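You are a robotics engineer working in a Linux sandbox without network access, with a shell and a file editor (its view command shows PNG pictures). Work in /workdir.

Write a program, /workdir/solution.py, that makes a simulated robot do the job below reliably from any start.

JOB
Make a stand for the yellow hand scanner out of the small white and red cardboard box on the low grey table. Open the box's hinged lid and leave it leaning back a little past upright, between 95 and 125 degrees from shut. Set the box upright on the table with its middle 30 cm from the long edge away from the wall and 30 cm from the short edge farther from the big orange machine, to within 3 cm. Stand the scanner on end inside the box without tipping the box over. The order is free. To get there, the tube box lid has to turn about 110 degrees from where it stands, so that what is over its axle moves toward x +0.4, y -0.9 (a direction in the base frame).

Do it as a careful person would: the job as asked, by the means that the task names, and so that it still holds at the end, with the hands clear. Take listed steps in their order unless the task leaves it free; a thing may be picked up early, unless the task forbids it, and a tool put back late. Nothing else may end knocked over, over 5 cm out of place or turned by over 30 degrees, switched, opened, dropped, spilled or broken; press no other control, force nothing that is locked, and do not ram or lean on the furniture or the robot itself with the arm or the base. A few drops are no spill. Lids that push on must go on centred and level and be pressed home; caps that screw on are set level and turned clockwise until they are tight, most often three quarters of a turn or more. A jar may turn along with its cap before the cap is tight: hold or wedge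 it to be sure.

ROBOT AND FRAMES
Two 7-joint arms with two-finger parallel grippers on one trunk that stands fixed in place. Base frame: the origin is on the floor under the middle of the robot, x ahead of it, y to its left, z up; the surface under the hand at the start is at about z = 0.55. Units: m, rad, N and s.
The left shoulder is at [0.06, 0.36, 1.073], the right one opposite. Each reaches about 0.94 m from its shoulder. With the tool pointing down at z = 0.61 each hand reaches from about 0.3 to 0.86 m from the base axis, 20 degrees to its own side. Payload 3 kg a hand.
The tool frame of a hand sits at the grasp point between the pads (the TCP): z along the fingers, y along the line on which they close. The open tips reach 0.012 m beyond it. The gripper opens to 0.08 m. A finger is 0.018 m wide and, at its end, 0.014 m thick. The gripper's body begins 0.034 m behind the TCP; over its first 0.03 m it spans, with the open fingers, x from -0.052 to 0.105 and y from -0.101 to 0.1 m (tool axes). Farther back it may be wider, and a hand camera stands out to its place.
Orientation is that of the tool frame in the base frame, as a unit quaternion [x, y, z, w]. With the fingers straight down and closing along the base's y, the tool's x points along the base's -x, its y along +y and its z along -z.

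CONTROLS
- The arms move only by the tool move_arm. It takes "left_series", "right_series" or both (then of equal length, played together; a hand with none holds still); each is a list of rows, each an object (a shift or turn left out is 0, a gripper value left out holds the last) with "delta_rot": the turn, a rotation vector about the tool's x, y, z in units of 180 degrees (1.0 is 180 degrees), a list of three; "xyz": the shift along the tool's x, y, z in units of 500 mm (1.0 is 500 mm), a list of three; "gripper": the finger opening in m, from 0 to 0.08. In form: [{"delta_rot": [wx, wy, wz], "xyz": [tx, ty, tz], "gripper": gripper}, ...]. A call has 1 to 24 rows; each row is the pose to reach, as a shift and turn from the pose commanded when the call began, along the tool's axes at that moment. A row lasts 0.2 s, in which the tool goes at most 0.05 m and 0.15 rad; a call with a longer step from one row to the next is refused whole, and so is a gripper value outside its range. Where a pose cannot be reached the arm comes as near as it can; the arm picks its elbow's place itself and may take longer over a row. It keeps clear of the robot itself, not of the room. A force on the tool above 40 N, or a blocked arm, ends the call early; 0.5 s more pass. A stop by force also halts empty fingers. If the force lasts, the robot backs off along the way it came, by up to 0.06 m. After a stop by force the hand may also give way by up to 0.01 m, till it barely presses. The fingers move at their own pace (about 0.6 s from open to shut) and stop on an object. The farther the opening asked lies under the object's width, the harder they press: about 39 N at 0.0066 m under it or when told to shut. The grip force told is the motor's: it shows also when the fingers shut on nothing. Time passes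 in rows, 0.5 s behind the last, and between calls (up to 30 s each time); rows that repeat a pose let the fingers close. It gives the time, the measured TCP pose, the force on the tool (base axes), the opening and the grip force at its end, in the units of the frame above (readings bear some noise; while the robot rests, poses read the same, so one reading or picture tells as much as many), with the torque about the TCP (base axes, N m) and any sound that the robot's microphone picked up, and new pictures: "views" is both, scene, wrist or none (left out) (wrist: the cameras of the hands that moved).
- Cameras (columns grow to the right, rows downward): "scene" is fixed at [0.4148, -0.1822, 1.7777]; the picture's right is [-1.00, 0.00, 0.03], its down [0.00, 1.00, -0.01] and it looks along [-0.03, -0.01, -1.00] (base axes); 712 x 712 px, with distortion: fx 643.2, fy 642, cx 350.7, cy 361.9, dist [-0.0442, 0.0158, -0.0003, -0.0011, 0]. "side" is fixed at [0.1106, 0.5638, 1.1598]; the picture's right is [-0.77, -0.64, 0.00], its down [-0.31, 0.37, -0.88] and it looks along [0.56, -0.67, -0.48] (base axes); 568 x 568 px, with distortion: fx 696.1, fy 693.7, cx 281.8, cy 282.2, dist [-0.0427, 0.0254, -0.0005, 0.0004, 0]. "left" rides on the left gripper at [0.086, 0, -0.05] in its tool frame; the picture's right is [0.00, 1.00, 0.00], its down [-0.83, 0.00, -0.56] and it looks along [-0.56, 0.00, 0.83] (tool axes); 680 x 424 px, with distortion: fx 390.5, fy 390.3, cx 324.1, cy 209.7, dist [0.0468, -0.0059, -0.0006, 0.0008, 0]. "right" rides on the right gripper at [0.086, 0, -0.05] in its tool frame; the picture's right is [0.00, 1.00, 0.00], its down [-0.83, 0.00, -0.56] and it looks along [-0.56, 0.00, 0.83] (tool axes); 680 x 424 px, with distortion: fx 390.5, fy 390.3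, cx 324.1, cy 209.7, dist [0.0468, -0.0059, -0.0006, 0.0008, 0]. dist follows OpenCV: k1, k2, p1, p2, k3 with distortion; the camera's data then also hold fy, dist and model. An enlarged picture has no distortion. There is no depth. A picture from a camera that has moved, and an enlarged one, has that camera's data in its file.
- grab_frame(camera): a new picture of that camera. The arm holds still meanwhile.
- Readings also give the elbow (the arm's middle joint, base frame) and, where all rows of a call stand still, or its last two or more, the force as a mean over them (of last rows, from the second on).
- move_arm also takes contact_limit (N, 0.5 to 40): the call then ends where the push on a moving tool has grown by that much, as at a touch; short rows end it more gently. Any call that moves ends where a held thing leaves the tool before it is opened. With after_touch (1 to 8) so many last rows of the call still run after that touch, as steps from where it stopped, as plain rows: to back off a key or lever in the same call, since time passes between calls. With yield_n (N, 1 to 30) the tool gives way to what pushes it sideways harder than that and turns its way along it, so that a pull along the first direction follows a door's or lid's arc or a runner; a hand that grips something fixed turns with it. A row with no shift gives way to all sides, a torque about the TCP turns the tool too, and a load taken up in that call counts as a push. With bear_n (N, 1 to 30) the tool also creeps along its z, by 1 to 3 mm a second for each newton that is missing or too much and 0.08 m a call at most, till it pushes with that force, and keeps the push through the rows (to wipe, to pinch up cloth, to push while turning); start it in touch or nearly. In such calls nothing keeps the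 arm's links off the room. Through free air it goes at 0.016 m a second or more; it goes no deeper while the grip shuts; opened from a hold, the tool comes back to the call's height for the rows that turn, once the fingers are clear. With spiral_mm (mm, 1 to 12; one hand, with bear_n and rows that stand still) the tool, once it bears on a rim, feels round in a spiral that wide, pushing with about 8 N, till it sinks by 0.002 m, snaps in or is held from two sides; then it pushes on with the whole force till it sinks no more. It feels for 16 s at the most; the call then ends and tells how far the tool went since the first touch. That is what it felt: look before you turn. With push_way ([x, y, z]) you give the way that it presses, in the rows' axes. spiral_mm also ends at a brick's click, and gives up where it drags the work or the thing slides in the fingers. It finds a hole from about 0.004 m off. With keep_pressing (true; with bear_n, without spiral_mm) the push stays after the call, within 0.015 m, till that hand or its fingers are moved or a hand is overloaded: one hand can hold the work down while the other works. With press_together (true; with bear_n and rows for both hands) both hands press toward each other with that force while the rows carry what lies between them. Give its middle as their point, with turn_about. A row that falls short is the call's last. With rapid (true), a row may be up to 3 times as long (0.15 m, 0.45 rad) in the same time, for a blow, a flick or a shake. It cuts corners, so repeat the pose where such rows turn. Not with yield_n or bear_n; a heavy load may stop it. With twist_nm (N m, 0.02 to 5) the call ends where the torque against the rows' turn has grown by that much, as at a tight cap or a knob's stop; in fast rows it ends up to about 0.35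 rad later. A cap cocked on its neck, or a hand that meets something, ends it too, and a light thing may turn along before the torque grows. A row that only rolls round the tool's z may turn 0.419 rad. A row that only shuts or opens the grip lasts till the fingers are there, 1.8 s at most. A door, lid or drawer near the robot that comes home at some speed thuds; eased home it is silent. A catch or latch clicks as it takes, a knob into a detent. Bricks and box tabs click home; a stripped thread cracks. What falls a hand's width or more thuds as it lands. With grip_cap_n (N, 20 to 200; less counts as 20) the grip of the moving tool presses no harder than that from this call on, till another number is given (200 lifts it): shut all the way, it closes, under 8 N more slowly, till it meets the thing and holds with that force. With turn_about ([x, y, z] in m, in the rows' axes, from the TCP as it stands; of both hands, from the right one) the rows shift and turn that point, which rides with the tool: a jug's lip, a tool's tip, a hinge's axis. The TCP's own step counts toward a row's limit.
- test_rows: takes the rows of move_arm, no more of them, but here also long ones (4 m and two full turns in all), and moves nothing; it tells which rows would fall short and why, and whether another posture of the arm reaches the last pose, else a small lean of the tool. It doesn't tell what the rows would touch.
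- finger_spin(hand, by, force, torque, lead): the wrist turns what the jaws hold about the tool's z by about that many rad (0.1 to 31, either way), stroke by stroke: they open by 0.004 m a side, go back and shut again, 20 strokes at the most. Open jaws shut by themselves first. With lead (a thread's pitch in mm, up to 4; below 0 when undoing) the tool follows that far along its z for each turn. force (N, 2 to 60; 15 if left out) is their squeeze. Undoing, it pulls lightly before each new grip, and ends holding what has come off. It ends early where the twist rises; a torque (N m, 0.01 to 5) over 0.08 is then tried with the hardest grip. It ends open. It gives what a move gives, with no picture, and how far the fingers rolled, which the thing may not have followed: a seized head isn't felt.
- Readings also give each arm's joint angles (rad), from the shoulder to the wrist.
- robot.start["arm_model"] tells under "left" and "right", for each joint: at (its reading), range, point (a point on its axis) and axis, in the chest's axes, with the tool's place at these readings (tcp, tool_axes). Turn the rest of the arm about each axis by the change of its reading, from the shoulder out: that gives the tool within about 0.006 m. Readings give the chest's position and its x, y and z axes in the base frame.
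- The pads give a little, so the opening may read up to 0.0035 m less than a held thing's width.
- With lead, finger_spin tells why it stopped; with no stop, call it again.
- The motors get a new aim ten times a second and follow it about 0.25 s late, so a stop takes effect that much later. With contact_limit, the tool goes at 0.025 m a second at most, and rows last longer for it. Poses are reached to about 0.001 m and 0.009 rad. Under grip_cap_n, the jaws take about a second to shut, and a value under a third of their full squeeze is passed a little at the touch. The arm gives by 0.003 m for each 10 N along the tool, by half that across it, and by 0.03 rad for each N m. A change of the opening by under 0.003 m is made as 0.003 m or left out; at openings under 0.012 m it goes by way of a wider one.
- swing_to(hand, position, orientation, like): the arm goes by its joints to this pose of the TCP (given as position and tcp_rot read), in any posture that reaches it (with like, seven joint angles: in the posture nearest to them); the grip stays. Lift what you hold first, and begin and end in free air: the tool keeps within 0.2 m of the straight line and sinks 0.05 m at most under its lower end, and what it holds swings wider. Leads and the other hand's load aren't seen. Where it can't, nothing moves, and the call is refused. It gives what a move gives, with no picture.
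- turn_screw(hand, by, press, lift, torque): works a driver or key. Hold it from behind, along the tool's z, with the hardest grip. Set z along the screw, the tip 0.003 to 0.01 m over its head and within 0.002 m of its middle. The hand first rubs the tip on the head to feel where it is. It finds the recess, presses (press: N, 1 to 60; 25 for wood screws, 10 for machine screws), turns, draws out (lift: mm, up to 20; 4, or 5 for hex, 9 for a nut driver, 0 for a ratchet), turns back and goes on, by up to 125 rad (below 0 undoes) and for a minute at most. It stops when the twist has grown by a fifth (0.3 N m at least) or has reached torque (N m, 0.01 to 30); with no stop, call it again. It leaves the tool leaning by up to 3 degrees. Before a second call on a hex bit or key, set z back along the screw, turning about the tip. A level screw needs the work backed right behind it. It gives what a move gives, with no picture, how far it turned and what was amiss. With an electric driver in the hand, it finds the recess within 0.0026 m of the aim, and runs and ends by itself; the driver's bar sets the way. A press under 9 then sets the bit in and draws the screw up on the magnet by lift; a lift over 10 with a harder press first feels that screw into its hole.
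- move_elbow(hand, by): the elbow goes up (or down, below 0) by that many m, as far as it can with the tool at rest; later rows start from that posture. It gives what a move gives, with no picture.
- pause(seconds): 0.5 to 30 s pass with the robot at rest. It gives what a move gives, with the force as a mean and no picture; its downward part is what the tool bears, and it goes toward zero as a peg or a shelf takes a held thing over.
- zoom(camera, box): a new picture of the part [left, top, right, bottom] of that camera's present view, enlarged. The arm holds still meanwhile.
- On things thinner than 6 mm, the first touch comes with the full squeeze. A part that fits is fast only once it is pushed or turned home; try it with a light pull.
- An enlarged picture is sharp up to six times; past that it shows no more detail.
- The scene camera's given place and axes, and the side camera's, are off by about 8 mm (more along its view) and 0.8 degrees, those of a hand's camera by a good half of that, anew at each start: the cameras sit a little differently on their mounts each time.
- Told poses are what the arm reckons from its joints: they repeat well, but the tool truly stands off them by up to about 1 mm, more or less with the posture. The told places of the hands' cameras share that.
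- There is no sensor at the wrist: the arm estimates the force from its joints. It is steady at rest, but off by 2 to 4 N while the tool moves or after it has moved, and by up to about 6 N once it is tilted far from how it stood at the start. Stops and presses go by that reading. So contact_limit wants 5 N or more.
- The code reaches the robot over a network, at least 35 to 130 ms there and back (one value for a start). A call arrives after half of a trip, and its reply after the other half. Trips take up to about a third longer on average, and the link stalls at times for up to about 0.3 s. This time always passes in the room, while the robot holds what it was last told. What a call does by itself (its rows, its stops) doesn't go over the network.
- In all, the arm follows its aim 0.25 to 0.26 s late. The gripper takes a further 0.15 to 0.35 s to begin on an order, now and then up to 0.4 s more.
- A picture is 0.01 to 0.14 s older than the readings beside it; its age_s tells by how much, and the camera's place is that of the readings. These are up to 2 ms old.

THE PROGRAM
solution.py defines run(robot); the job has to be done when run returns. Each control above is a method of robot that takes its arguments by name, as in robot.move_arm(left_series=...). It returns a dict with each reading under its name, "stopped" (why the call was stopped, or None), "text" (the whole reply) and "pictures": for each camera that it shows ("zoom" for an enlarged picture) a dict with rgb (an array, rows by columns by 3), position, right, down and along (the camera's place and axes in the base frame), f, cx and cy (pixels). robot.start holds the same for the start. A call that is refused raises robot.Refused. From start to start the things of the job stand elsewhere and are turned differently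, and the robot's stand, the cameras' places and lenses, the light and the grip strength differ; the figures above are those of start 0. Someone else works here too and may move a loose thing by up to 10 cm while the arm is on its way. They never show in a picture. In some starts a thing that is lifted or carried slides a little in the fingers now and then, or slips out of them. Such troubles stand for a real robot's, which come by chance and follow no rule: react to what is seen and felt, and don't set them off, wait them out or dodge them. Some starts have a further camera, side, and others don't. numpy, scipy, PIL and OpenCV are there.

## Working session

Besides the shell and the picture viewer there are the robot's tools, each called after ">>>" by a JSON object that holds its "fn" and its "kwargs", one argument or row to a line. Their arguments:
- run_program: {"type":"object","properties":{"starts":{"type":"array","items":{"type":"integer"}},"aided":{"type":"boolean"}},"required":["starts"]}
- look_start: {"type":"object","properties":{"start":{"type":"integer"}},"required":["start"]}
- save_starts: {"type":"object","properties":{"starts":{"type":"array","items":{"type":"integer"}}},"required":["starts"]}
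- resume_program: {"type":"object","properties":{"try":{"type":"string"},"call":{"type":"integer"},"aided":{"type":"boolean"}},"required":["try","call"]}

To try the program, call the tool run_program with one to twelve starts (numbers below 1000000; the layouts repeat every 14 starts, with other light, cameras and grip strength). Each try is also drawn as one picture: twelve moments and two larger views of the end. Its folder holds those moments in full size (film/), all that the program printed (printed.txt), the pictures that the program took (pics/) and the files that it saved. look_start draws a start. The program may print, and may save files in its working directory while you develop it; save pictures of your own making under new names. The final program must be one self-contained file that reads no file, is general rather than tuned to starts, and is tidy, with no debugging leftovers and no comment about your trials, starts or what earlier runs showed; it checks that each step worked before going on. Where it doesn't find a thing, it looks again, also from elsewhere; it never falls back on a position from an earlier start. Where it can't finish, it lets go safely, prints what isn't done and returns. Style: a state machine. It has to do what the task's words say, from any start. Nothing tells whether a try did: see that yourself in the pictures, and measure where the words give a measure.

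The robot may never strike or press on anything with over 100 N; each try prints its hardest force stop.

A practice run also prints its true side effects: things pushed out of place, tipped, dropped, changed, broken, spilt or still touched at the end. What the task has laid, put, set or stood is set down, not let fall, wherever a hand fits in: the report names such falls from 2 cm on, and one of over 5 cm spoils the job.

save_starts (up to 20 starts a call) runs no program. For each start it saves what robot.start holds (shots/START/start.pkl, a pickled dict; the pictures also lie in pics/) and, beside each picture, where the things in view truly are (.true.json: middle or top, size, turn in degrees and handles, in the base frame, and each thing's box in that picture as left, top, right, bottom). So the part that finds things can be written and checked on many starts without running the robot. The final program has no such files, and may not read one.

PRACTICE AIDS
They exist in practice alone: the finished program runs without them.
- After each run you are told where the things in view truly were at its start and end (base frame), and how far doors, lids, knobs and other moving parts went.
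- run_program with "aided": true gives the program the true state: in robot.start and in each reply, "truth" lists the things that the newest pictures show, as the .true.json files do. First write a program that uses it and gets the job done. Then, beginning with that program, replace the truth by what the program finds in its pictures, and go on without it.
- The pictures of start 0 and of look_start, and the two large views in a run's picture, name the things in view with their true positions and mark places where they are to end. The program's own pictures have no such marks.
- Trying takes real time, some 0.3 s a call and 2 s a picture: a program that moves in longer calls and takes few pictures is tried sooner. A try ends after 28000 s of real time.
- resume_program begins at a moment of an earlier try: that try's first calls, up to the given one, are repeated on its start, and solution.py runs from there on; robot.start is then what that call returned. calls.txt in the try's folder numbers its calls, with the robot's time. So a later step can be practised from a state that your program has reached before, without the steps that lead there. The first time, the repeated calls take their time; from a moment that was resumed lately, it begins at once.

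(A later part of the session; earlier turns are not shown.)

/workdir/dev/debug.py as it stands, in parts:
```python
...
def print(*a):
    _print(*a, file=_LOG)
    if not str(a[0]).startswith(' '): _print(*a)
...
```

```bash
cd /workdir && for s in 75 83; do echo "=== $s"; cut -c1-220 runs/023_start$s/calls.txt; done
```

```text
=== 75
1 3.8 s move_arm
2 6.5 s move_arm
3 6.6 s grab_frame
4 13.4 s swing_to
5 15.7 s swing_to
6 15.7 s grab_frame
7 17.4 s swing_to
8 19.4 s swing_to
9 19.4 s grab_frame
10 21.1 s swing_to
11 22.4 s swing_to
12 22.4 s grab_frame
13 27.3 s swing_to
14 29.2 s swing_to
15 29.2 s grab_frame
16 31.5 s swing_to
17 32.5 s swing_to
18 32.5 s grab_frame
19 35.0 s swing_to
20 36.4 s swing_to
21 36.5 s grab_frame
22 36.9 s grab_frame
23 39.5 s swing_to
24 40.9 s swing_to
25 42.2 s swing_to
26 43.6 s swing_to
27 45.4 s move_arm
28 45.5 s grab_frame
29 45.8 s grab_frame
30 48.7 s move_arm
31 48.8 s grab_frame
32 54.1 s move_arm
33 59.5 s move_arm
34 60.8 s move_arm
35 62.7 s move_arm
36 64.5 s swing_to
37 66.2 s swing_to
38 67.8 s swing_to
39 69.5 s swing_to
40 69.6 s grab_frame
41 71.2 s swing_to
42 72.5 s swing_to
43 74.0 s swing_to
44 75.3 s swing_to
45 75.3 s grab_frame
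46 75.8 s grab_frame
47 84.9 s swing_to
48 86.1 s swing_to
49 87.2 s move_arm
50 87.3 s grab_frame
51 93.2 s move_arm
52 93.3 s grab_frame
53 95.3 s move_arm
54 97.0 s move_arm
55 102.3 s move_arm
56 103.1 s move_arm
57 104.2 s move_arm
58 105.2 s move_arm
59 107.8 s move_arm
60 109.6 s swing_to
61 111.4 s swing_to
62 113.2 s swing_to
63 115.0 s swing_to
64 115.0 s grab_frame
65 116.7 s swing_to
66 118.1 s swing_to
67 118.1 s grab_frame
68 118.4 s grab_frame
69 121.5 s swing_to
70 122.8 s swing_to
71 124.2 s swing_to
72 125.6 s swing_to
73 128.2 s move_arm
74 128.2 s grab_frame
75 130.9 s move_arm
76 132.5 s move_arm
77 134.0 s move_arm
78 134.0 s grab_frame
79 136.9 s swing_to
80 137.7 s move_arm
81 139.0 s move_arm
82 141.6 s move_arm
83 142.9 s swing_to
84 144.2 s swing_to
85 145.5 s swing_to
86 146.7 s swing_to
87 146.8 s grab_frame
88 148.6 s swing_to
89 150.0 s swing_to
90 150.1 s grab_frame
91 150.3 s grab_frame
92 152.8 s swing_to
93 154.2 s swing_to
94 155.7 s swing_to
95 157.2 s swing_to
96 159.7 s move_arm
97 159.8 s grab_frame
98 162.5 s move_arm
99 164.3 s move_arm
100 165.9 s move_arm
101 165.9 s grab_frame
102 168.8 s swing_to
103 170.6 s swing_to
104 172.2 s swing_to
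105 173.9 s swing_to
106 175.6 s swing_to
107 177.4 s swing_to
108 178.1 s move_arm
109 178.2 s grab_frame
110 178.2 s grab_frame
111 180.3 s move_arm
112 180.3 s grab_frame
113 180.4 s grab_frame
114 184.8 s move_arm
115 187.9 s move_arm
116 189.1 s move_arm
117 191.8 s move_arm
118 193.4 s swing_to
119 194.9 s swing_to
120 194.9 s grab_frame
121 196.6 s swing_to
122 197.9 s swing_to
123 199.3 s swing_to
124 200.7 s swing_to
125 200.7 s grab_frame
126 203.3 s swing_to
127 204.2 s swing_to
128 204.2 s grab_frame
129 204.5 s grab_frame
130 206.3 s swing_to
131 208.1 s swing_to
132 208.1 s grab_frame
=== 83
1 3.6 s move_arm
2 6.4 s move_arm
3 6.5 s grab_frame
4 13.9 s swing_to
5 16.5 s swing_to
6 16.6 s grab_frame
7 18.6 s swing_to
8 20.1 s swing_to
9 20.2 s grab_frame
10 22.1 s swing_to
11 23.7 s swing_to
12 23.8 s grab_frame
13 29.6 s swing_to
14 30.9 s swing_to
15 31.0 s grab_frame
16 32.6 s swing_to
17 33.7 s swing_to
18 33.8 s grab_frame
19 35.4 s swing_to
20 36.7 s swing_to
21 36.8 s grab_frame
22 37.2 s grab_frame
23 38.8 s swing_to
24 40.4 s swing_to
25 42.1 s move_arm
26 42.2 s grab_frame
27 42.6 s grab_frame
28 45.6 s move_arm
29 45.7 s grab_frame
30 51.1 s move_arm
31 56.5 s move_arm
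32 58.0 s move_arm
33 59.8 s move_arm
34 61.0 s swing_to
35 62.1 s swing_to
36 62.2 s grab_frame
37 64.4 s swing_to
38 66.1 s swing_to
39 66.2 s grab_frame
40 66.6 s grab_frame
41 75.4 s swing_to
42 76.5 s swing_to
43 77.7 s move_arm
44 77.8 s grab_frame
45 83.8 s move_arm
46 83.9 s grab_frame
47 85.9 s move_arm
48 87.3 s move_arm
49 90.5 s move_arm
50 91.7 s move_arm
51 92.9 s move_arm
52 95.5 s move_arm
53 97.2 s swing_to
54 98.8 s swing_to
55 98.8 s grab_frame
56 100.3 s swing_to
57 101.6 s swing_to
58 101.7 s grab_frame
59 101.9 s grab_frame
60 105.5 s swing_to
61 106.8 s swing_to
62 108.3 s swing_to
63 110.9 s move_arm
64 111.0 s grab_frame
65 113.8 s move_arm
66 115.2 s move_arm
67 116.9 s move_arm
68 117.7 s move_arm
69 118.9 s move_arm
70 121.7 s move_arm
71 123.5 s swing_to
72 124.9 s swing_to
73 126.4 s swing_to
74 126.5 s grab_frame
75 128.1 s swing_to
76 129.3 s swing_to
77 129.3 s grab_frame
78 129.6 s grab_frame
79 132.5 s swing_to
80 134.2 s swing_to
81 136.8 s move_arm
82 136.8 s grab_frame
83 139.6 s move_arm
84 141.3 s move_arm
85 142.9 s move_arm
86 143.0 s grab_frame
87 145.8 s swing_to
88 147.6 s swing_to
89 149.3 s swing_to
90 151.0 s swing_to
91 152.8 s swing_to
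92 154.5 s swing_to
93 156.3 s swing_to
94 157.1 s move_arm
95 157.1 s grab_frame
96 157.3 s grab_frame
97 159.4 s move_arm
98 159.5 s grab_frame
99 159.6 s grab_frame
100 164.1 s move_arm
101 167.2 s move_arm
102 168.4 s move_arm
103 171.4 s move_arm
104 172.9 s swing_to
105 174.4 s swing_to
106 175.8 s swing_to
107 177.2 s swing_to
108 177.3 s grab_frame
109 179.2 s swing_to
110 180.6 s swing_to
111 182.1 s swing_to
112 183.6 s swing_to
113 183.7 s grab_frame
114 186.5 s swing_to
115 187.4 s swing_to
116 187.5 s grab_frame
117 187.8 s grab_frame
118 189.3 s swing_to
119 190.7 s swing_to
120 192.2 s swing_to
121 193.8 s swing_to
122 193.9 s grab_frame
```

```bash
cd /workdir && for s in 76 79; do echo "=== $s"; cut -c1-220 runs/023_start$s/calls.txt | sed -n '55,175p' | paste -sd'|' ; ls runs/023_start$s/pics | grep png | paste -sd' '; done; ls runs/023_start75/pics | grep png | paste -sd' '; ls runs/023_start83/pics | grep png | paste -sd' '
```

```text
=== 76
55 95.3 s swing_to|56 96.5 s swing_to|57 97.4 s move_arm|58 97.5 s grab_frame|59 103.4 s move_arm|60 103.5 s grab_frame|61 105.5 s move_arm|62 106.8 s move_arm|63 110.0 s move_arm|64 111.1 s move_arm|65 112.3 s move_arm|66 115.0 s move_arm|67 116.5 s swing_to|68 118.0 s swing_to|69 118.0 s grab_frame|70 119.6 s swing_to|71 120.7 s swing_to|72 120.8 s grab_frame|73 121.0 s grab_frame|74 124.2 s swing_to|75 125.7 s swing_to|76 128.2 s move_arm|77 128.2 s grab_frame|78 131.0 s move_arm|79 132.6 s swing_to|80 134.1 s swing_to|81 134.2 s grab_frame|82 135.5 s swing_to|83 136.6 s swing_to|84 136.7 s grab_frame|85 136.9 s grab_frame|86 139.5 s swing_to|87 140.8 s swing_to|88 143.5 s move_arm|89 143.6 s grab_frame|90 146.3 s move_arm|91 147.9 s move_arm|92 149.4 s move_arm|93 149.4 s grab_frame|94 151.8 s swing_to|95 152.6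 s move_arm|96 153.7 s move_arm|97 155.7 s move_arm|98 157.2 s swing_to|99 158.8 s swing_to|100 158.9 s grab_frame|101 160.3 s swing_to|102 161.5 s swing_to|103 161.5 s grab_frame|104 161.7 s grab_frame|105 164.4 s swing_to|106 165.8 s swing_to|107 168.3 s move_arm|108 168.4 s grab_frame|109 171.1 s move_arm|110 173.0 s move_arm|111 174.4 s move_arm|112 175.2 s move_arm|113 176.5 s move_arm|114 179.3 s move_arm|115 180.8 s swing_to|116 182.4 s swing_to|117 182.5 s grab_frame|118 183.9 s swing_to|119 185.1 s swing_to|120 185.1 s grab_frame|121 185.3 s grab_frame|122 188.1 s swing_to|123 189.5 s swing_to|124 192.0 s move_arm|125 192.1 s grab_frame|126 195.1 s move_arm|127 196.6 s move_arm|128 198.2 s move_arm|129 198.2 s grab_frame|130 200.5 s swing_to|131 202.1 s swing_to|132 203.7 s swing_to|133 204.4 s move_arm|134 205.8 s move_arm|135 207.1 s move_arm|136 208.8 s swing_to|137 210.5 s swing_to|138 212.1 s swing_to|139 213.8 s swing_to|140 213.8 s grab_frame|141 215.5 s swing_to|142 216.8 s swing_to|143 216.8 s grab_frame|144 219.6 s swing_to|145 220.8 s swing_to|146 220.9 s grab_frame|147 221.1 s grab_frame|148 224.8 s swing_to|149 226.5 s swing_to|150 228.9 s move_arm|151 228.9 s grab_frame|152 231.7 s move_arm|153 233.6 s move_arm|154 235.1 s move_arm|155 238.2 s move_arm|156 239.8 s swing_to|157 241.3 s swing_to|158 243.1 s swing_to|159 244.9 s swing_to|160 254.0 s move_arm|161 257.7 s move_arm|162 259.0 s move_arm|163 262.2 s move_arm|164 263.9 s swing_to|165 265.5 s swing_to|166 267.2 s swing_to|167 268.8 s swing_to|168 268.9 s grab_frame|169 270.5 s swing_to|170 271.8 s swing_to|171 271.9 s grab_frame|172 275.3 s swing_to|173 277.1 s swing_to|174 277.1 s grab_frame|175 277.4 s grab_frame
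000_left.png 000_right.png 000_scene.png 000_side.png 004_scene.png 008_right.png 012_right.png 015_right.png 019_right.png 022_right.png 026_right.png 027_left.png 032_left.png 039_right.png 043_right.png 044_left.png 049_right.png 050_left.png 053_left.png 063_right.png 066_right.png 067_left.png 072_left.png 075_left.png 086_right.png 089_right.png 090_left.png 095_right.png 100_right.png 103_right.png 104_left.png 109_right.png 114_right.png 122_right.png 125_right.png 126_left.png 131_right.png 141_right.png 145_right.png 146_left.png 150_right.png 155_right.png 167_right.png 171_right.png 174_right.png 175_left.png 180_right.png 199_right.png 203_right.png 206_right.png 207_left.png 214_right.png 218_right.png 226_left.png 227_right.png 231_left.png 232_right.png 234_left.png 235_right.png 245_right.png 250_right.png 253_right.png 254_left.png 260_left.png
=== 79
55 96.5 s swing_to|56 98.0 s swing_to|57 99.1 s move_arm|58 99.2 s grab_frame|59 105.2 s move_arm|60 105.3 s grab_frame|61 107.3 s move_arm|62 109.1 s move_arm|63 114.4 s move_arm|64 115.2 s move_arm|65 116.4 s move_arm|66 117.6 s move_arm|67 120.2 s move_arm|68 121.9 s swing_to|69 123.5 s swing_to|70 123.6 s grab_frame|71 125.9 s swing_to|72 127.0 s swing_to|73 127.1 s grab_frame|74 127.4 s grab_frame|75 130.7 s swing_to|76 132.4 s swing_to|77 134.9 s move_arm|78 135.0 s grab_frame|79 137.8 s move_arm|80 139.4 s move_arm|81 141.0 s move_arm|82 141.1 s grab_frame|83 143.3 s swing_to|84 144.8 s swing_to|85 146.3 s swing_to|86 148.0 s swing_to|87 150.0 s swing_to|88 150.8 s move_arm|89 152.1 s move_arm|90 154.3 s move_arm|91 156.0 s swing_to|92 157.7 s swing_to|93 159.4 s swing_to|94 161.0 s swing_to|95 161.1 s grab_frame|96 162.6 s swing_to|97 163.7 s swing_to|98 163.8 s grab_frame|99 164.1 s grab_frame|100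 167.4 s swing_to|101 169.0 s swing_to|102 171.7 s move_arm|103 171.8 s grab_frame|104 174.6 s move_arm|105 176.2 s move_arm|106 177.8 s move_arm|107 177.9 s grab_frame|108 180.1 s swing_to|109 181.5 s swing_to|110 183.8 s swing_to|111 185.4 s swing_to|112 186.2 s move_arm|113 186.2 s grab_frame|114 186.3 s grab_frame|115 189.0 s move_arm|116 189.1 s grab_frame|117 189.2 s grab_frame|118 193.6 s move_arm|119 196.6 s move_arm|120 197.8 s move_arm|121 200.6 s move_arm|122 202.0 s swing_to|123 203.5 s swing_to|124 204.9 s swing_to|125 206.3 s swing_to|126 206.4 s grab_frame|127 208.1 s swing_to|128 209.5 s swing_to|129 210.9 s swing_to|130 212.4 s swing_to|131 212.4 s grab_frame|132 215.2 s swing_to|133 216.1 s swing_to|134 216.2 s grab_frame|135 216.4 s grab_frame|136 217.9 s swing_to|137 220.0 s swing_to|138 221.4 s swing_to|139 223.5 s swing_to|140 223.6 s grab_frame
000_left.png 000_right.png 000_scene.png 000_side.png 004_scene.png 008_right.png 011_right.png 015_right.png 019_right.png 022_right.png 026_right.png 027_left.png 032_right.png 037_right.png 040_right.png 041_left.png 047_right.png 048_left.png 050_left.png 060_right.png 066_right.png 067_left.png 072_left.png 075_left.png 087_right.png 090_right.png 091_left.png 096_right.png 101_right.png 116_right.png 120_right.png 121_left.png 126_right.png 130_right.png 137_left.png 138_right.png 140_left.png 141_right.png 152_right.png 157_right.png 161_right.png 162_left.png 167_left.png
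000_left.png 000_right.png 000_scene.png 000_side.png 004_scene.png 008_right.png 012_right.png 015_right.png 019_right.png 023_right.png 026_right.png 027_left.png 035_right.png 036_left.png 038_left.png 050_right.png 056_right.png 057_left.png 062_left.png 065_left.png 080_right.png 083_right.png 084_left.png 092_right.png 096_right.png 107_right.png 110_right.png 111_left.png 118_right.png 123_right.png 132_left.png 133_right.png 135_left.png 136_right.png 145_right.png 150_right.png 153_right.png 154_left.png 158_left.png
000_left.png 000_right.png 000_scene.png 000_side.png 004_scene.png 008_right.png 012_right.png 015_right.png 019_right.png 022_right.png 026_right.png 027_left.png 032_right.png 033_left.png 035_left.png 045_right.png 048_right.png 049_left.png 054_left.png 057_left.png 068_right.png 071_right.png 072_left.png 078_right.png 090_right.png 094_right.png 095_left.png 100_right.png 104_right.png 115_left.png 116_right.png 118_left.png 119_right.png 130_right.png 136_right.png 139_right.png 140_left.png 146_left.png
```

View /workdir/runs/023_start76/film.png

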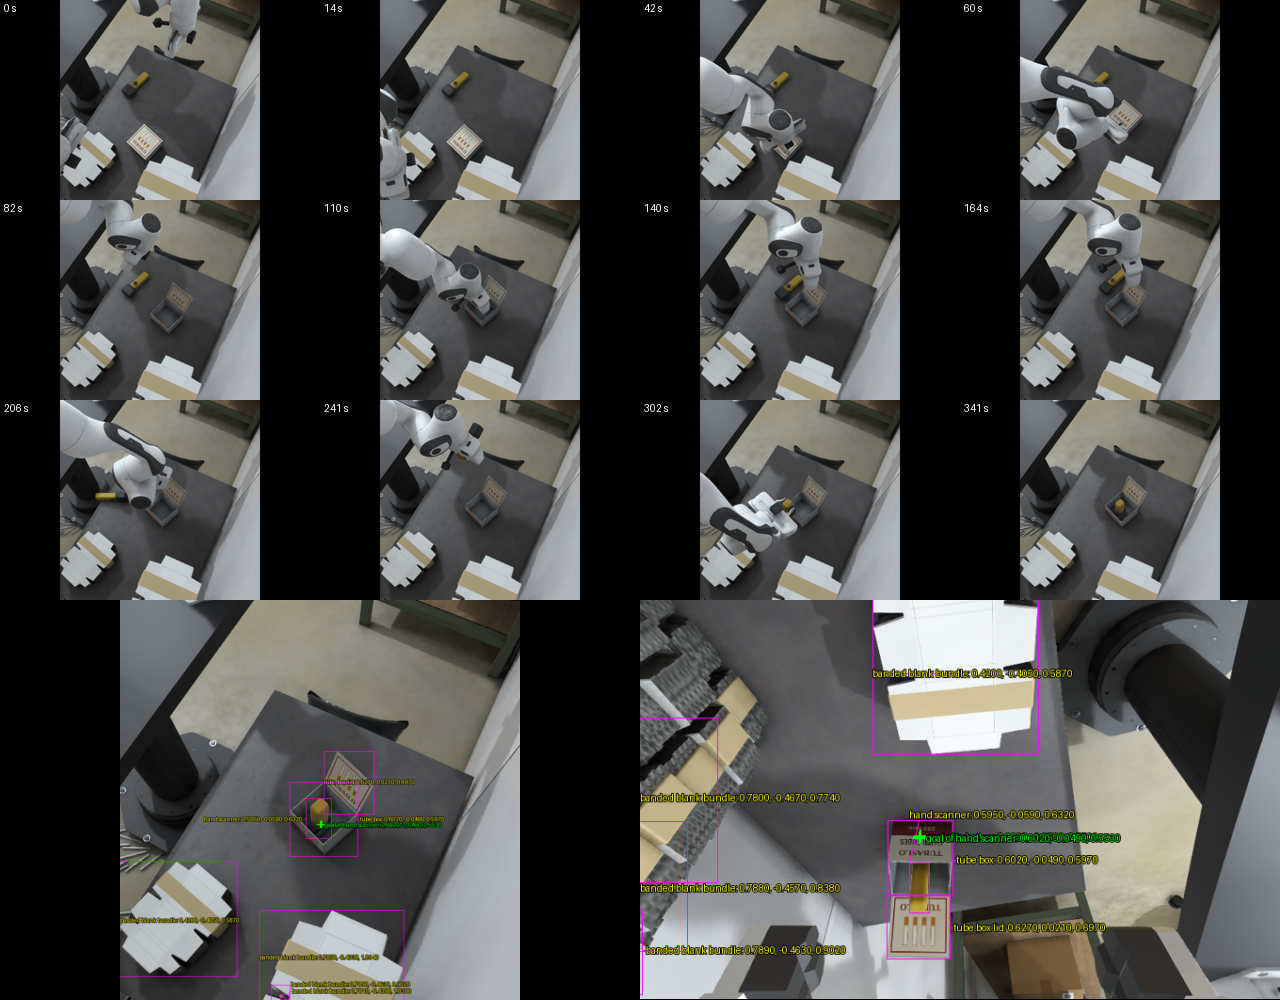

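```bash
cd /workdir && grep -n "stopped on its way\|did not come up" solution.py && sed -n '/def pick_scanner/,/def verify/p' solution.py | head -220
```

```text
1190:            require(arm.swing(arm.chain.pose(via), via), "the arm was stopped on its way")
1191:        require(arm.swing(pose, posture), "the arm was stopped on its way")
1493:                require(arm.follow([arm.home], 0.045, grip=0.08), "the arm was stopped on its way")
1604:        require(arm.follow(route.work, 0.01), "the scanner did not come up")
1636:        require(arm.follow([raised(arm.aim, route.load)], 0.02), "the scanner did not come up")
    def pick_scanner(self):
        arm, route, (grasp,) = self.arm, self.plan.route, self.plan.option
        _, hover, pick = route.approach
        self.begin(self.plan)
        require(arm.follow([hover], 0.02, grip=0.075), "the hand was stopped over the scanner")
        if holds(self.box, self.scanner):
            self.check_box_stayed()
        else:
            self.check_scanner_below()
        self.away = hover.p - pick.p
        require(arm.follow([pick], 0.01, contact_limit=8), "the fingers met the scanner too soon")
        arm.grip(0.0, grip_cap_n=200)
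        require(arm.has_scanner(), "the fingers missed the scanner")
        self.grasp, self.away = grasp, np.zeros(3)
        require(arm.follow(route.work, 0.01), "the scanner did not come up")
        if self.check_grasp() > 0.012:
            self.set_down(pick, hover.p - pick.p)
            raise Setback("the scanner slid in the fingers")
        return self.after_pick

    def stand_scanner(self):
        """If the scanner slips on the way, this state begins anew with the changed grasp."""
        arm = self.arm
        plan = self.plan_stand(self.box, arm, self.grasp)
        require(plan, "there is no way into the box")
        route = plan.route
        over, down = route.work
        self.begin(plan, things=[TABLE_TOP, *box_blocks(self.box)], load=route.load)
        for pose in (*route.approach, over):
            require(arm.follow([pose], 0.015), "the hand was stopped over the box")
            self.check_box_stayed(route.load)
            if self.check_grasp():
                return State.STAND_SCANNER
        require(arm.follow([down.shifted(UP * 0.03)], 0.01, contact_limit=8),
                "the scanner met the box's rim")
        self.set_down(down, route.away)
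        return State.INSPECT

    def lay_scanner_aside(self):
        arm = self.arm
        self.check_grasp()
        plan = (self.plan_lay(self.box, arm, self.grasp)
                or self.plan_lay(self.box, arm, self.grasp, upright=True))
        require(plan, "there is no free spot for the scanner")
        route = plan.route
        down, = route.work
        require(arm.follow([raised(arm.aim, route.load)], 0.02), "the scanner did not come up")
        self.begin(plan, load=route.load)
        if self.check_grasp():
            return State.LAY_SCANNER_ASIDE
        require(arm.follow([down.shifted(UP * 0.03)], 0.01, contact_limit=8),
                "the scanner met something over the table")
        self.set_down(down, route.away)
        return State.INSPECT

    def clear_hands(self):
        self.send_home()
        self.check_box_stayed()
        print("Done: the scanner stands in the open box, and the box is at its place.")
        return State.END

    def recover(self):
        """After a setback: lay the scanner down if it is still held, else get the hand clear."""
        arm = self.arm
        if arm is None:
            return State.SURVEY
        if self.grasp is not None:
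            arm.grip(0.0)
            if arm.has_scanner():
                return State.LAY_SCANNER_ASIDE
            lost = arm.pose @ self.grasp.inverse()
            self.scanner, self.grasp = resting(lost.R, lost.p), None
        self.let_go()
        return State.INSPECT

    def give_up(self):
        """Put down what the hand holds, take the hand away and tell what is not done."""
        arm = self.arm
        with suppress(*self.troubles):
            if self.grasp is not None and arm.has_scanner():
                self.set_down(arm.aim.shifted(UP * (TABLE_Z + 0.03 - arm.aim.p)), np.zeros(3))
            if arm:
                self.let_go()
                self.send_home()
        for part in self.undone():
            print(f"Not done: {part.value}.")
        return State.END


def run(robot):
    Job(robot).work()
```

```bash
cd /workdir && cat > solution.py <<'EOF'
def run(robot):
    s = robot.start
    print(s["stopped"])
    for k in ("left_position", "left_grip_width", "right_position", "right_grip_width"):
        print(k, s.get(k))
    print(s["text"][:500])
    print("...", s["text"][-400:])
    robot.grab_frame(camera="scene")
EOF
```

```text
(no output)
```

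>>> {"fn": "resume_program", "kwargs": {
  "try": "023_start75",
  "call": 79
}}

```text
start 75: the program ran to its end; ended at 137 s after 1 calls; force stops 0; side effects: none; picture: runs/024_start75/film.png
truly, at the start (base frame, m): tube box lid middle [0.577, -0.217, 0.646], turned to -0.0 degrees (shut 0.0, open 150.0); tube box middle [0.579, -0.216, 0.597], turned -75.0 degrees; low table top [0.65, -0.23, 0.55], turned 180.0 degrees; hand scanner middle [0.475, 0.123, 0.568], turned 72.0 degrees; banded blank bundle middle [0.839, -0.488, 0.966], turned -87.0 degrees; banded blank bundle middle [0.831, -0.49, 1.03], turned -88.0 degrees; banded blank bundle middle [0.838, -0.513, 0.902], turned -94.0 degrees; banded blank bundle middle [0.834, -0.483, 1.094], turned -87.0 degrees; banded blank bundle middle [0.838, -0.508, 0.838], turned -92.0 degrees; banded blank bundle middle [0.83, -0.517, 0.774], turned -90.0 degrees; scanner button middle [0.477, 0.128, 0.582], slid to -0.0 (shut 0.0, open 0.003); banded blank bundle middle [0.84, -0.508, 0.71], turned -90.0 degrees; banded blank bundle middle [0.47, -0.455, 0.587], turned -102.0 degrees; banded blank bundle middle [0.829, -0.511, 0.646], turned -93.0 degrees
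truly, at the end (base frame, m): tube box lid middle [0.659, -0.032, 0.698], turned to 104.9 degrees (shut 0.0, open 150.0); tube box middle [0.651, -0.1, 0.597], turned -6.0 degrees; low table top [0.65, -0.23, 0.55], turned 180.0 degrees; hand scanner middle [0.445, 0.112, 0.568], turned 91.0 degrees; tubebox top [0.651, -0.1, 0.553], turned -6.0 degrees; scanner button middle [0.445, 0.117, 0.582], slid to -0.0 (shut 0.0, open 0.003)
truly, parts that move: tube box lid turns from 0 (shut) to 150 (open) degrees: -0 at the start, -0 to 104.9 on the way, 104.9 at the end; scanner button slides from 0 (shut) to 3 (open) mm: -0 at the start, -0 to -0 on the way, -0 at the end; tube filler air valve turns from 0 (shut) to 90 (open) degrees: 90 at the start, 90 to 90 on the way, 90 at the end
stopped (right hand): the held thing left the tool; the commanded pose is now the measured one
left_position [0.4003, 0.4998, 0.9999]
left_grip_width 0.08
right_position [0.4437, 0.0695, 0.6316]
right_grip_width 0.0
time: 136.9
left_position: [0.4003, 0.4998, 0.9999]
left_tcp_rot: [0.585, 0.806, -0.054, 0.071]
left_wrist_force: [-0.6, 1.0, -0.2]
left_ft_torque: [-0.07, -0.01, -0.09]
left_grip_width: 0.08
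left_grip_force: 0.0
left_joint angles: [-0.049, -0.48, -0.417, 2.721, -0.016, 0.888, -1.667]
left_elbow: [-0.0209, 0.3901, 1.3879]
right_position: [0.4437, 0.0695, 0.6316]
right_tcp_rot: [0.603, 0.671, 0.304, -0.307]
right_wrist_force: [2.3, -1.1, 1.5]
right_ft_torque: [-0.15, 0.43, 0.21]
right_grip_width:
... , 1.5]
right_ft_torque: [-0.15, 0.43, 0.21]
right_grip_width: 0.0
right_grip_force: 22.7
right_joint angles: [0.815, 0.99, -0.094, 1.911, 2.07, 0.819, 0.278]
right_elbow: [0.2781, -0.1399, 1.178]
chest position: [-0.0001, 0.0, 1.0728]
chest axes: [[1.0, 0.0, 0.0001], [0.0, 1.0, 0.0], [-0.0001, 0.0, 1.0]]
stopped (right hand): the held thing left the tool; the commanded pose is now the measured one
```

>>> {"fn": "resume_program", "kwargs": {
  "try": "023_start76",
  "call": 94
}}

```text
start 76: the program ran to its end; ended at 152 s after 1 calls; force stops 0; side effects: none; picture: runs/025_start76/film.png
truly, at the start (base frame, m): tube box lid middle [0.609, -0.228, 0.646], turned to -0.0 degrees (shut 0.0, open 150.0); tube box middle [0.609, -0.227, 0.597], turned -16.0 degrees; low table top [0.6, -0.18, 0.55], turned -180.0 degrees; hand scanner middle [0.418, 0.028, 0.568], turned -105.0 degrees; banded blank bundle middle [0.781, -0.439, 1.03], turned -88.0 degrees; banded blank bundle middle [0.789, -0.437, 0.966], turned -87.0 degrees; banded blank bundle middle [0.789, -0.463, 0.902], turned -94.0 degrees; banded blank bundle middle [0.785, -0.433, 1.094], turned -87.0 degrees; banded blank bundle middle [0.788, -0.457, 0.838], turned -92.0 degrees; banded blank bundle middle [0.78, -0.467, 0.774], turned -90.0 degrees; scanner button middle [0.417, 0.023, 0.582], slid to -0.0 (shut 0.0, open 0.003); banded blank bundle middle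 [0.42, -0.405, 0.587], turned -102.0 degrees; banded blank bundle middle [0.79, -0.458, 0.71], turned -90.0 degrees; banded blank bundle middle [0.779, -0.46, 0.646], turned -93.0 degrees
truly, at the end (base frame, m): tube box lid middle [0.627, 0.021, 0.697], turned to 110.0 degrees (shut 0.0, open 150.0); tube box middle [0.602, -0.049, 0.597], turned -20.0 degrees; low table top [0.6, -0.18, 0.55], turned -180.0 degrees; hand scanner middle [0.489, 0.082, 0.568], turned -107.0 degrees; tubebox top [0.602, -0.049, 0.553], turned -20.0 degrees; scanner button middle [0.487, 0.077, 0.582], slid to -0.0 (shut 0.0, open 0.003)
truly, parts that move: tube box lid turns from 0 (shut) to 150 (open) degrees: -0 at the start, -0 to 110 on the way, 110 at the end; scanner button slides from 0 (shut) to 3 (open) mm: -0 at the start, -0 to -0 on the way, -0 at the end; tube filler air valve turns from 0 (shut) to 90 (open) degrees: 90 at the start, 90 to 90 on the way, 90 at the end
stopped (right hand): the held thing left the tool; the commanded pose is now the measured one
left_position [0.3988, 0.499, 1.0007]
left_grip_width 0.08
right_position [0.5095, 0.1333, 0.7087]
right_grip_width 0.0
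time: 151.8
left_position: [0.3988, 0.499, 1.0007]
left_tcp_rot: [0.583, 0.808, -0.05, 0.072]
left_wrist_force: [-0.7, 1.0, 1.7]
left_ft_torque: [0.01, -0.12, -0.06]
left_grip_width: 0.08
left_grip_force: 0.1
left_joint angles: [-0.021, -0.496, -0.445, 2.728, -0.042, 0.883, -1.642]
left_elbow: [-0.026, 0.394, 1.386]
right_position: [0.5095, 0.1333, 0.7087]
right_tcp_rot: [-0.57, 0.81, 0.007, -0.136]
right_wrist_force: [1.6, 0.4, 0.8]
right_ft_torque: [0.0, 0.05, -0.2]
right_grip_width: 0.0
right
... ue: [0.0, 0.05, -0.2]
right_grip_width: 0.0
right_grip_force: 16.1
right_joint angles: [1.108, 1.115, -0.398, 1.318, 0.503, 1.084, -0.663]
right_elbow: [0.2301, -0.0901, 1.1441]
chest position: [-0.0006, -0.0007, 1.0729]
chest axes: [[1.0, -0.0001, 0.0007], [0.0001, 1.0, 0.0005], [-0.0007, -0.0005, 1.0]]
stopped (right hand): the held thing left the tool; the commanded pose is now the measured one
```

>>> {"fn": "resume_program", "kwargs": {
  "try": "023_start76",
  "call": 111
}}

```text
start 76: the program ran to its end; ended at 175 s after 1 calls; force stops 0; side effects: scanner is still touched; picture: runs/026_start76/film.png
truly, at the start (base frame, m): tube box lid middle [0.609, -0.228, 0.646], turned to -0.0 degrees (shut 0.0, open 150.0); tube box middle [0.609, -0.227, 0.597], turned -16.0 degrees; low table top [0.6, -0.18, 0.55], turned -180.0 degrees; hand scanner middle [0.418, 0.028, 0.568], turned -105.0 degrees; banded blank bundle middle [0.781, -0.439, 1.03], turned -88.0 degrees; banded blank bundle middle [0.789, -0.437, 0.966], turned -87.0 degrees; banded blank bundle middle [0.789, -0.463, 0.902], turned -94.0 degrees; banded blank bundle middle [0.785, -0.433, 1.094], turned -87.0 degrees; banded blank bundle middle [0.788, -0.457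, 0.838], turned -92.0 degrees; banded blank bundle middle [0.78, -0.467, 0.774], turned -90.0 degrees; scanner button middle [0.417, 0.023, 0.582], slid to -0.0 (shut 0.0, open 0.003); banded blank bundle middle [0.42, -0.405, 0.587], turned -102.0 degrees; banded blank bundle middle [0.79, -0.458, 0.71], turned -90.0 degrees; banded blank bundle middle [0.779, -0.46, 0.646], turned -93.0 degrees
truly, at the end (base frame, m): tube box lid middle [0.627, 0.021, 0.697], turned to 110.0 degrees (shut 0.0, open 150.0); tube box middle [0.602, -0.049, 0.597], turned -20.0 degrees; low table top [0.6, -0.18, 0.55], turned -180.0 degrees; hand scanner middle [0.488, 0.082, 0.608], turned -107.0 degrees; tubebox top [0.602, -0.049, 0.553], turned -20.0 degrees; scanner button middle [0.486, 0.077, 0.622], slid to -0.0 (shut 0.0, open 0.003)
truly, parts that move: tube box lid turns from 0 (shut) to 150 (open) degrees: -0 at the start, -0 to 110 on the way, 110 at the end; scanner button slides from 0 (shut) to 3 (open) mm: -0 at the start, -0 to -0 on the way, -0 at the end
None
left_position [0.3989, 0.4999, 0.9994]
left_grip_width 0.08
right_position [0.5028, 0.1358, 0.6076]
right_grip_width 0.0359
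time: 174.5
left_position: [0.3989, 0.4999, 0.9994]
left_tcp_rot: [0.583, 0.808, -0.05, 0.071]
left_wrist_force: [0.2, 0.8, 0.8]
left_ft_torque: [-0.02, 0.16, -0.11]
left_grip_width: 0.08
left_grip_force: 0.1
left_joint angles: [-0.023, -0.496, -0.447, 2.73, -0.042, 0.881, -1.642]
left_elbow: [-0.025, 0.394, 1.386]
right_position: [0.5028, 0.1358, 0.6076]
right_tcp_rot: [-0.591, 0.796, -0.078, -0.105]
right_wrist_force: [-0.2, -0.3, -3.9]
right_ft_torque: [0.02, -0.24, 0.02]
right_grip_width: 0.
... ight_wrist_force: [-0.2, -0.3, -3.9]
right_ft_torque: [0.02, -0.24, 0.02]
right_grip_width: 0.0359
right_grip_force: 20.5
right_joint angles: [1.201, 1.381, -0.478, 1.162, 0.501, 0.97, -0.597]
right_elbow: [0.2131, -0.0721, 1.0611]
right joints allow a turn about the tool's z of: [2.793, -3.491]
chest position: [-0.0, -0.0001, 1.0729]
chest axes: [[1.0, 0.0, 0.0], [0.0, 1.0, 0.0], [0.0, 0.0, 1.0]]
```

>>> {"fn": "resume_program", "kwargs": {
  "try": "023_start76",
  "call": 132
}}

```text
start 76: the program ran to its end; ended at 205 s after 1 calls; force stops 0; side effects: scanner on the floor; picture: runs/027_start76/film.png
truly, at the start (base frame, m): tube box lid middle [0.609, -0.228, 0.646], turned to -0.0 degrees (shut 0.0, open 150.0); tube box middle [0.609, -0.227, 0.597], turned -16.0 degrees; low table top [0.6, -0.18, 0.55], turned -180.0 degrees; hand scanner middle [0.418, 0.028, 0.568], turned -105.0 degrees; banded blank bundle middle [0.781, -0.439, 1.03], turned -88.0 degrees; banded blank bundle middle [0.789, -0.437, 0.966], turned -87.0 degrees; banded blank bundle middle [0.789, -0.463, 0.902], turned -94.0 degrees; banded blank bundle middle [0.785, -0.433, 1.094], turned -87.0 degrees; banded blank bundle middle [0.788, -0.457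, 0.838], turned -92.0 degrees; banded blank bundle middle [0.78, -0.467, 0.774], turned -90.0 degrees; scanner button middle [0.417, 0.023, 0.582], slid to -0.0 (shut 0.0, open 0.003); banded blank bundle middle [0.42, -0.405, 0.587], turned -102.0 degrees; banded blank bundle middle [0.79, -0.458, 0.71], turned -90.0 degrees; banded blank bundle middle [0.779, -0.46, 0.646], turned -93.0 degrees
truly, at the end (base frame, m): tube box lid middle [0.627, 0.021, 0.697], turned to 110.0 degrees (shut 0.0, open 150.0); tube box middle [0.602, -0.049, 0.597], turned -20.0 degrees; low table top [0.6, -0.18, 0.55], turned -180.0 degrees; hand scanner middle [-0.058, 0.295, 0.018], turned 21.0 degrees; tubebox top [0.602, -0.049, 0.553], turned -20.0 degrees
truly, parts that move: tube box lid turns from 0 (shut) to 150 (open) degrees: -0 at the start, -0 to 110 on the way, 110 at the end; scanner button slides from 0 (shut) to 3 (open) mm: -0 at the start, -0 to -0 on the way, -0 at the end
None
left_position [0.399, 0.4998, 0.9995]
left_grip_width 0.08
right_position [0.504, 0.0285, 0.8172]
right_grip_width 0.0
time: 204.6
left_position: [0.399, 0.4998, 0.9995]
left_tcp_rot: [0.583, 0.808, -0.05, 0.071]
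left_wrist_force: [0.5, 0.5, 0.7]
left_ft_torque: [0.14, 0.16, 0.05]
left_grip_width: 0.08
left_grip_force: 0.1
left_joint angles: [-0.021, -0.496, -0.447, 2.73, -0.042, 0.881, -1.642]
left_elbow: [-0.025, 0.394, 1.386]
right_position: [0.504, 0.0285, 0.8172]
right_tcp_rot: [0.604, -0.584, -0.473, -0.265]
right_wrist_force: [-0.8, 1.4, -1.0]
right_ft_torque: [0.17, -0.05, -0.18]
right_grip_width: 0.0
ri
... 8172]
right_tcp_rot: [0.604, -0.584, -0.473, -0.265]
right_wrist_force: [-0.8, 1.4, -1.0]
right_ft_torque: [0.17, -0.05, -0.18]
right_grip_width: 0.0
right_grip_force: 16.1
right_joint angles: [0.435, 0.639, 0.035, 2.037, 1.508, 1.098, -2.365]
right_elbow: [0.2901, -0.2501, 1.2781]
chest position: [-0.0, -0.0001, 1.0729]
chest axes: [[1.0, -0.0001, 0.0], [0.0001, 1.0, -0.0001], [0.0, 0.0001, 1.0]]
```

>>> {"fn": "resume_program", "kwargs": {
  "try": "023_start79",
  "call": 87
}}

```text
start 79: the program ran to its end; ended at 150 s after 1 calls; force stops 0; side effects: none; picture: runs/028_start79/film.png
truly, at the start (base frame, m): tube box lid middle [0.427, -0.17, 0.646], turned to -0.0 degrees (shut 0.0, open 150.0); tube box middle [0.427, -0.169, 0.597], turned -8.0 degrees; low table top [0.6, -0.23, 0.55], turned -180.0 degrees; hand scanner middle [0.362, 0.041, 0.568], turned 7.0 degrees; banded blank bundle middle [0.42, -0.455, 0.587], turned -102.0 degrees; banded blank bundle middle [0.789, -0.487, 0.966], turned -87.0 degrees; banded blank bundle middle [0.781, -0.489, 1.03], turned -88.0 degrees; banded blank bundle middle [0.789, -0.513, 0.902], turned -94.0 degrees; banded blank bundle middle [0.788, -0.507, 0.838], turned -92.0 degrees; banded blank bundle middle [0.78, -0.517, 0.774], turned -90.0 degrees; banded blank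 bundle middle [0.785, -0.483, 1.094], turned -87.0 degrees; banded blank bundle middle [0.79, -0.508, 0.71], turned -90.0 degrees
truly, at the end (base frame, m): tube box lid middle [0.627, -0.034, 0.697], turned to 108.7 degrees (shut 0.0, open 150.0); tube box middle [0.597, -0.1, 0.597], turned -24.0 degrees; low table top [0.6, -0.23, 0.55], turned -180.0 degrees; hand scanner middle [0.4, -0.081, 0.568], turned -93.0 degrees; tubebox top [0.597, -0.1, 0.553], turned -24.0 degrees; scanner button middle [0.399, -0.086, 0.582], slid to -0.0 (shut 0.0, open 0.003); banded blank bundle middle [0.42, -0.455, 0.587], turned -102.0 degrees
truly, parts that move: tube box lid turns from 0 (shut) to 150 (open) degrees: -0 at the start, -0 to 108.7 on the way, 108.7 at the end; scanner button slides from 0 (shut) to 3 (open) mm: -0 at the start, -0 to -0 on the way, -0 at the end
stopped (right hand): the held thing left the tool; the commanded pose is now the measured one
left_position [0.4014, 0.4997, 1.0006]
left_grip_width 0.08
right_position [0.4256, -0.1275, 0.7266]
right_grip_width 0.0
time: 150.0
left_position: [0.4014, 0.4997, 1.0006]
left_tcp_rot: [0.585, 0.806, -0.05, 0.072]
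left_wrist_force: [-1.0, 1.4, -0.2]
left_ft_torque: [-0.25, -0.17, -0.05]
left_grip_width: 0.08
left_grip_force: 0.1
left_joint angles: [-0.056, -0.482, -0.407, 2.723, -0.014, 0.881, -1.667]
left_elbow: [-0.0209, 0.388, 1.3877]
right_position: [0.4256, -0.1275, 0.7266]
right_tcp_rot: [0.652, -0.598, -0.424, -0.194]
right_wrist_force: [0.5, 0.1, -2.2]
right_ft_torque: [0.25, 0.06, 0.11]
right_grip_width
... [0.5, 0.1, -2.2]
right_ft_torque: [0.25, 0.06, 0.11]
right_grip_width: 0.0
right_grip_force: 21.1
right_joint angles: [0.038, 0.661, 0.229, 2.313, 1.22, 0.883, -2.566]
right_elbow: [0.3163, -0.3308, 1.2728]
chest position: [0.0, 0.0, 1.0731]
chest axes: [[1.0, 0.0, 0.0], [0.0, 1.0, 0.0], [0.0, 0.0, 1.0]]
stopped (right hand): the held thing left the tool; the commanded pose is now the measured one
```

>>> {"fn": "resume_program", "kwargs": {
  "try": "023_start83",
  "call": 67
}}

```text
start 83: the program ran to its end; ended at 117 s after 1 calls; force stops 0; side effects: none; picture: runs/029_start83/film.png
truly, at the start (base frame, m): tube box lid middle [0.626, -0.066, 0.646], turned to -0.0 degrees (shut 0.0, open 150.0); tube box middle [0.626, -0.065, 0.597], turned 18.0 degrees; low table top [0.55, -0.28, 0.55], turned -180.0 degrees; hand scanner middle [0.409, 0.002, 0.568], turned -26.0 degrees; banded blank bundle middle [0.739, -0.537, 0.966], turned -87.0 degrees; banded blank bundle middle [0.731, -0.539, 1.03], turned -88.0 degrees; banded blank bundle middle [0.735, -0.533, 1.094], turned -87.0 degrees; banded blank bundle middle [0.739, -0.563, 0.902], turned -94.0 degrees; banded blank bundle middle [0.738, -0.557, 0.838], turned -92.0 degrees; banded blank bundle middle [0.73, -0.567, 0.774], turned -90.0 degrees; banded blank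 bundle middle [0.74, -0.558, 0.71], turned -90.0 degrees; scanner button middle [0.413, 0.0, 0.582], slid to -0.0 (shut 0.0, open 0.003)
truly, at the end (base frame, m): tube box lid middle [0.583, -0.087, 0.697], turned to 110.8 degrees (shut 0.0, open 150.0); tube box middle [0.549, -0.153, 0.597], turned -27.0 degrees; low table top [0.55, -0.28, 0.55], turned -180.0 degrees; hand scanner middle [0.407, 0.003, 0.568], turned -26.0 degrees; tubebox top [0.549, -0.153, 0.553], turned -27.0 degrees; scanner button middle [0.412, 0.001, 0.582], slid to -0.0 (shut 0.0, open 0.003)
truly, parts that move: tube box lid turns from 0 (shut) to 150 (open) degrees: -0 at the start, -0 to 110.8 on the way, 110.8 at the end; scanner button slides from 0 (shut) to 3 (open) mm: -0 at the start, -0 to -0 on the way, -0 at the end
stopped in row 5 (right hand): the held thing left the tool; the commanded pose is now the measured one
left_position [0.401, 0.4999, 0.9996]
left_grip_width 0.0801
right_position [0.3605, 0.026, 0.6074]
right_grip_width 0.0
time: 116.9
left_position: [0.401, 0.4999, 0.9996]
left_tcp_rot: [0.585, 0.806, -0.052, 0.07]
left_wrist_force: [0.9, -0.9, 0.2]
left_ft_torque: [0.12, 0.22, 0.1]
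left_grip_width: 0.0801
left_grip_force: 0.1
left_joint angles: [0.003, -0.49, -0.469, 2.721, -0.054, 0.887, -1.635]
left_elbow: [-0.0239, 0.3981, 1.3858]
right_position: [0.3605, 0.026, 0.6074]
right_tcp_rot: [0.956, -0.222, 0.187, 0.044]
right_wrist_force: [2.1, -2.5, -0.6]
right_ft_torque: [0.35, 0.19, 0.08]
right_grip_width: 0.0
ri
... ce: 14.0
right_joint angles: [0.243, 1.133, 0.637, 2.032, -1.777, 0.901, -0.457]
right_elbow: [0.3529, -0.2368, 1.147]
right joints allow a turn about the tool's z of: [2.618, -3.142]
chest position: [-0.0002, -0.0001, 1.073]
chest axes: [[1.0, 0.0, 0.0001], [0.0, 1.0, 0.0], [-0.0001, 0.0, 1.0]]
stopped in row 5 (right hand): the held thing left the tool; the commanded pose is now the measured one
```

```bash
cd /workdir && cp dev/final_v2.py solution.py && cmp solution.py dev/final_v2.py && echo restored
```

```text
restored
```

```bash
cd /workdir && ls runs/023_start76/film runs/027_start76 runs/027_start76/film runs/027_start76/pics | head -80; tail -30 runs/027_start76/calls.txt | paste -sd'|'
```

```text
runs/023_start76/film:
00_0s.png
01_14s.png
02_42s.png
03_60s.png
04_82s.png
05_110s.png
06_140s.png
07_164s.png
08_206s.png
09_241s.png
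10_302s.png
11_341s.png

runs/027_start76:
calls.txt
film
film.png
pics
printed.txt
solution.py

runs/027_start76/film:
00_173s.png
01_173s.png
02_182s.png
03_182s.png
04_192s.png
05_192s.png
06_203s.png
07_203s.png
08_205s.png
09_205s.png
10_205s.png
11_205s.png

runs/027_start76/pics:
164_scene.json
164_scene.png
104 161.7 s grab_frame|105 164.4 s swing_to|106 165.8 s swing_to|107 168.3 s move_arm|108 168.4 s grab_frame|109 171.1 s move_arm|110 173.0 s move_arm|111 174.5 s move_arm|112 175.3 s move_arm|113 176.4 s move_arm|114 179.2 s move_arm|115 180.7 s swing_to|116 182.3 s swing_to|117 182.4 s grab_frame|118 183.8 s swing_to|119 185.0 s swing_to|120 185.0 s grab_frame|121 185.2 s grab_frame|122 188.0 s swing_to|123 189.4 s swing_to|124 191.9 s move_arm|125 192.0 s grab_frame|126 195.0 s move_arm|127 196.8 s move_arm|128 198.4 s move_arm|129 198.4 s grab_frame|130 200.7 s swing_to|131 202.9 s swing_to|132 204.6 s swing_to|133 204.7 s grab_frame
```

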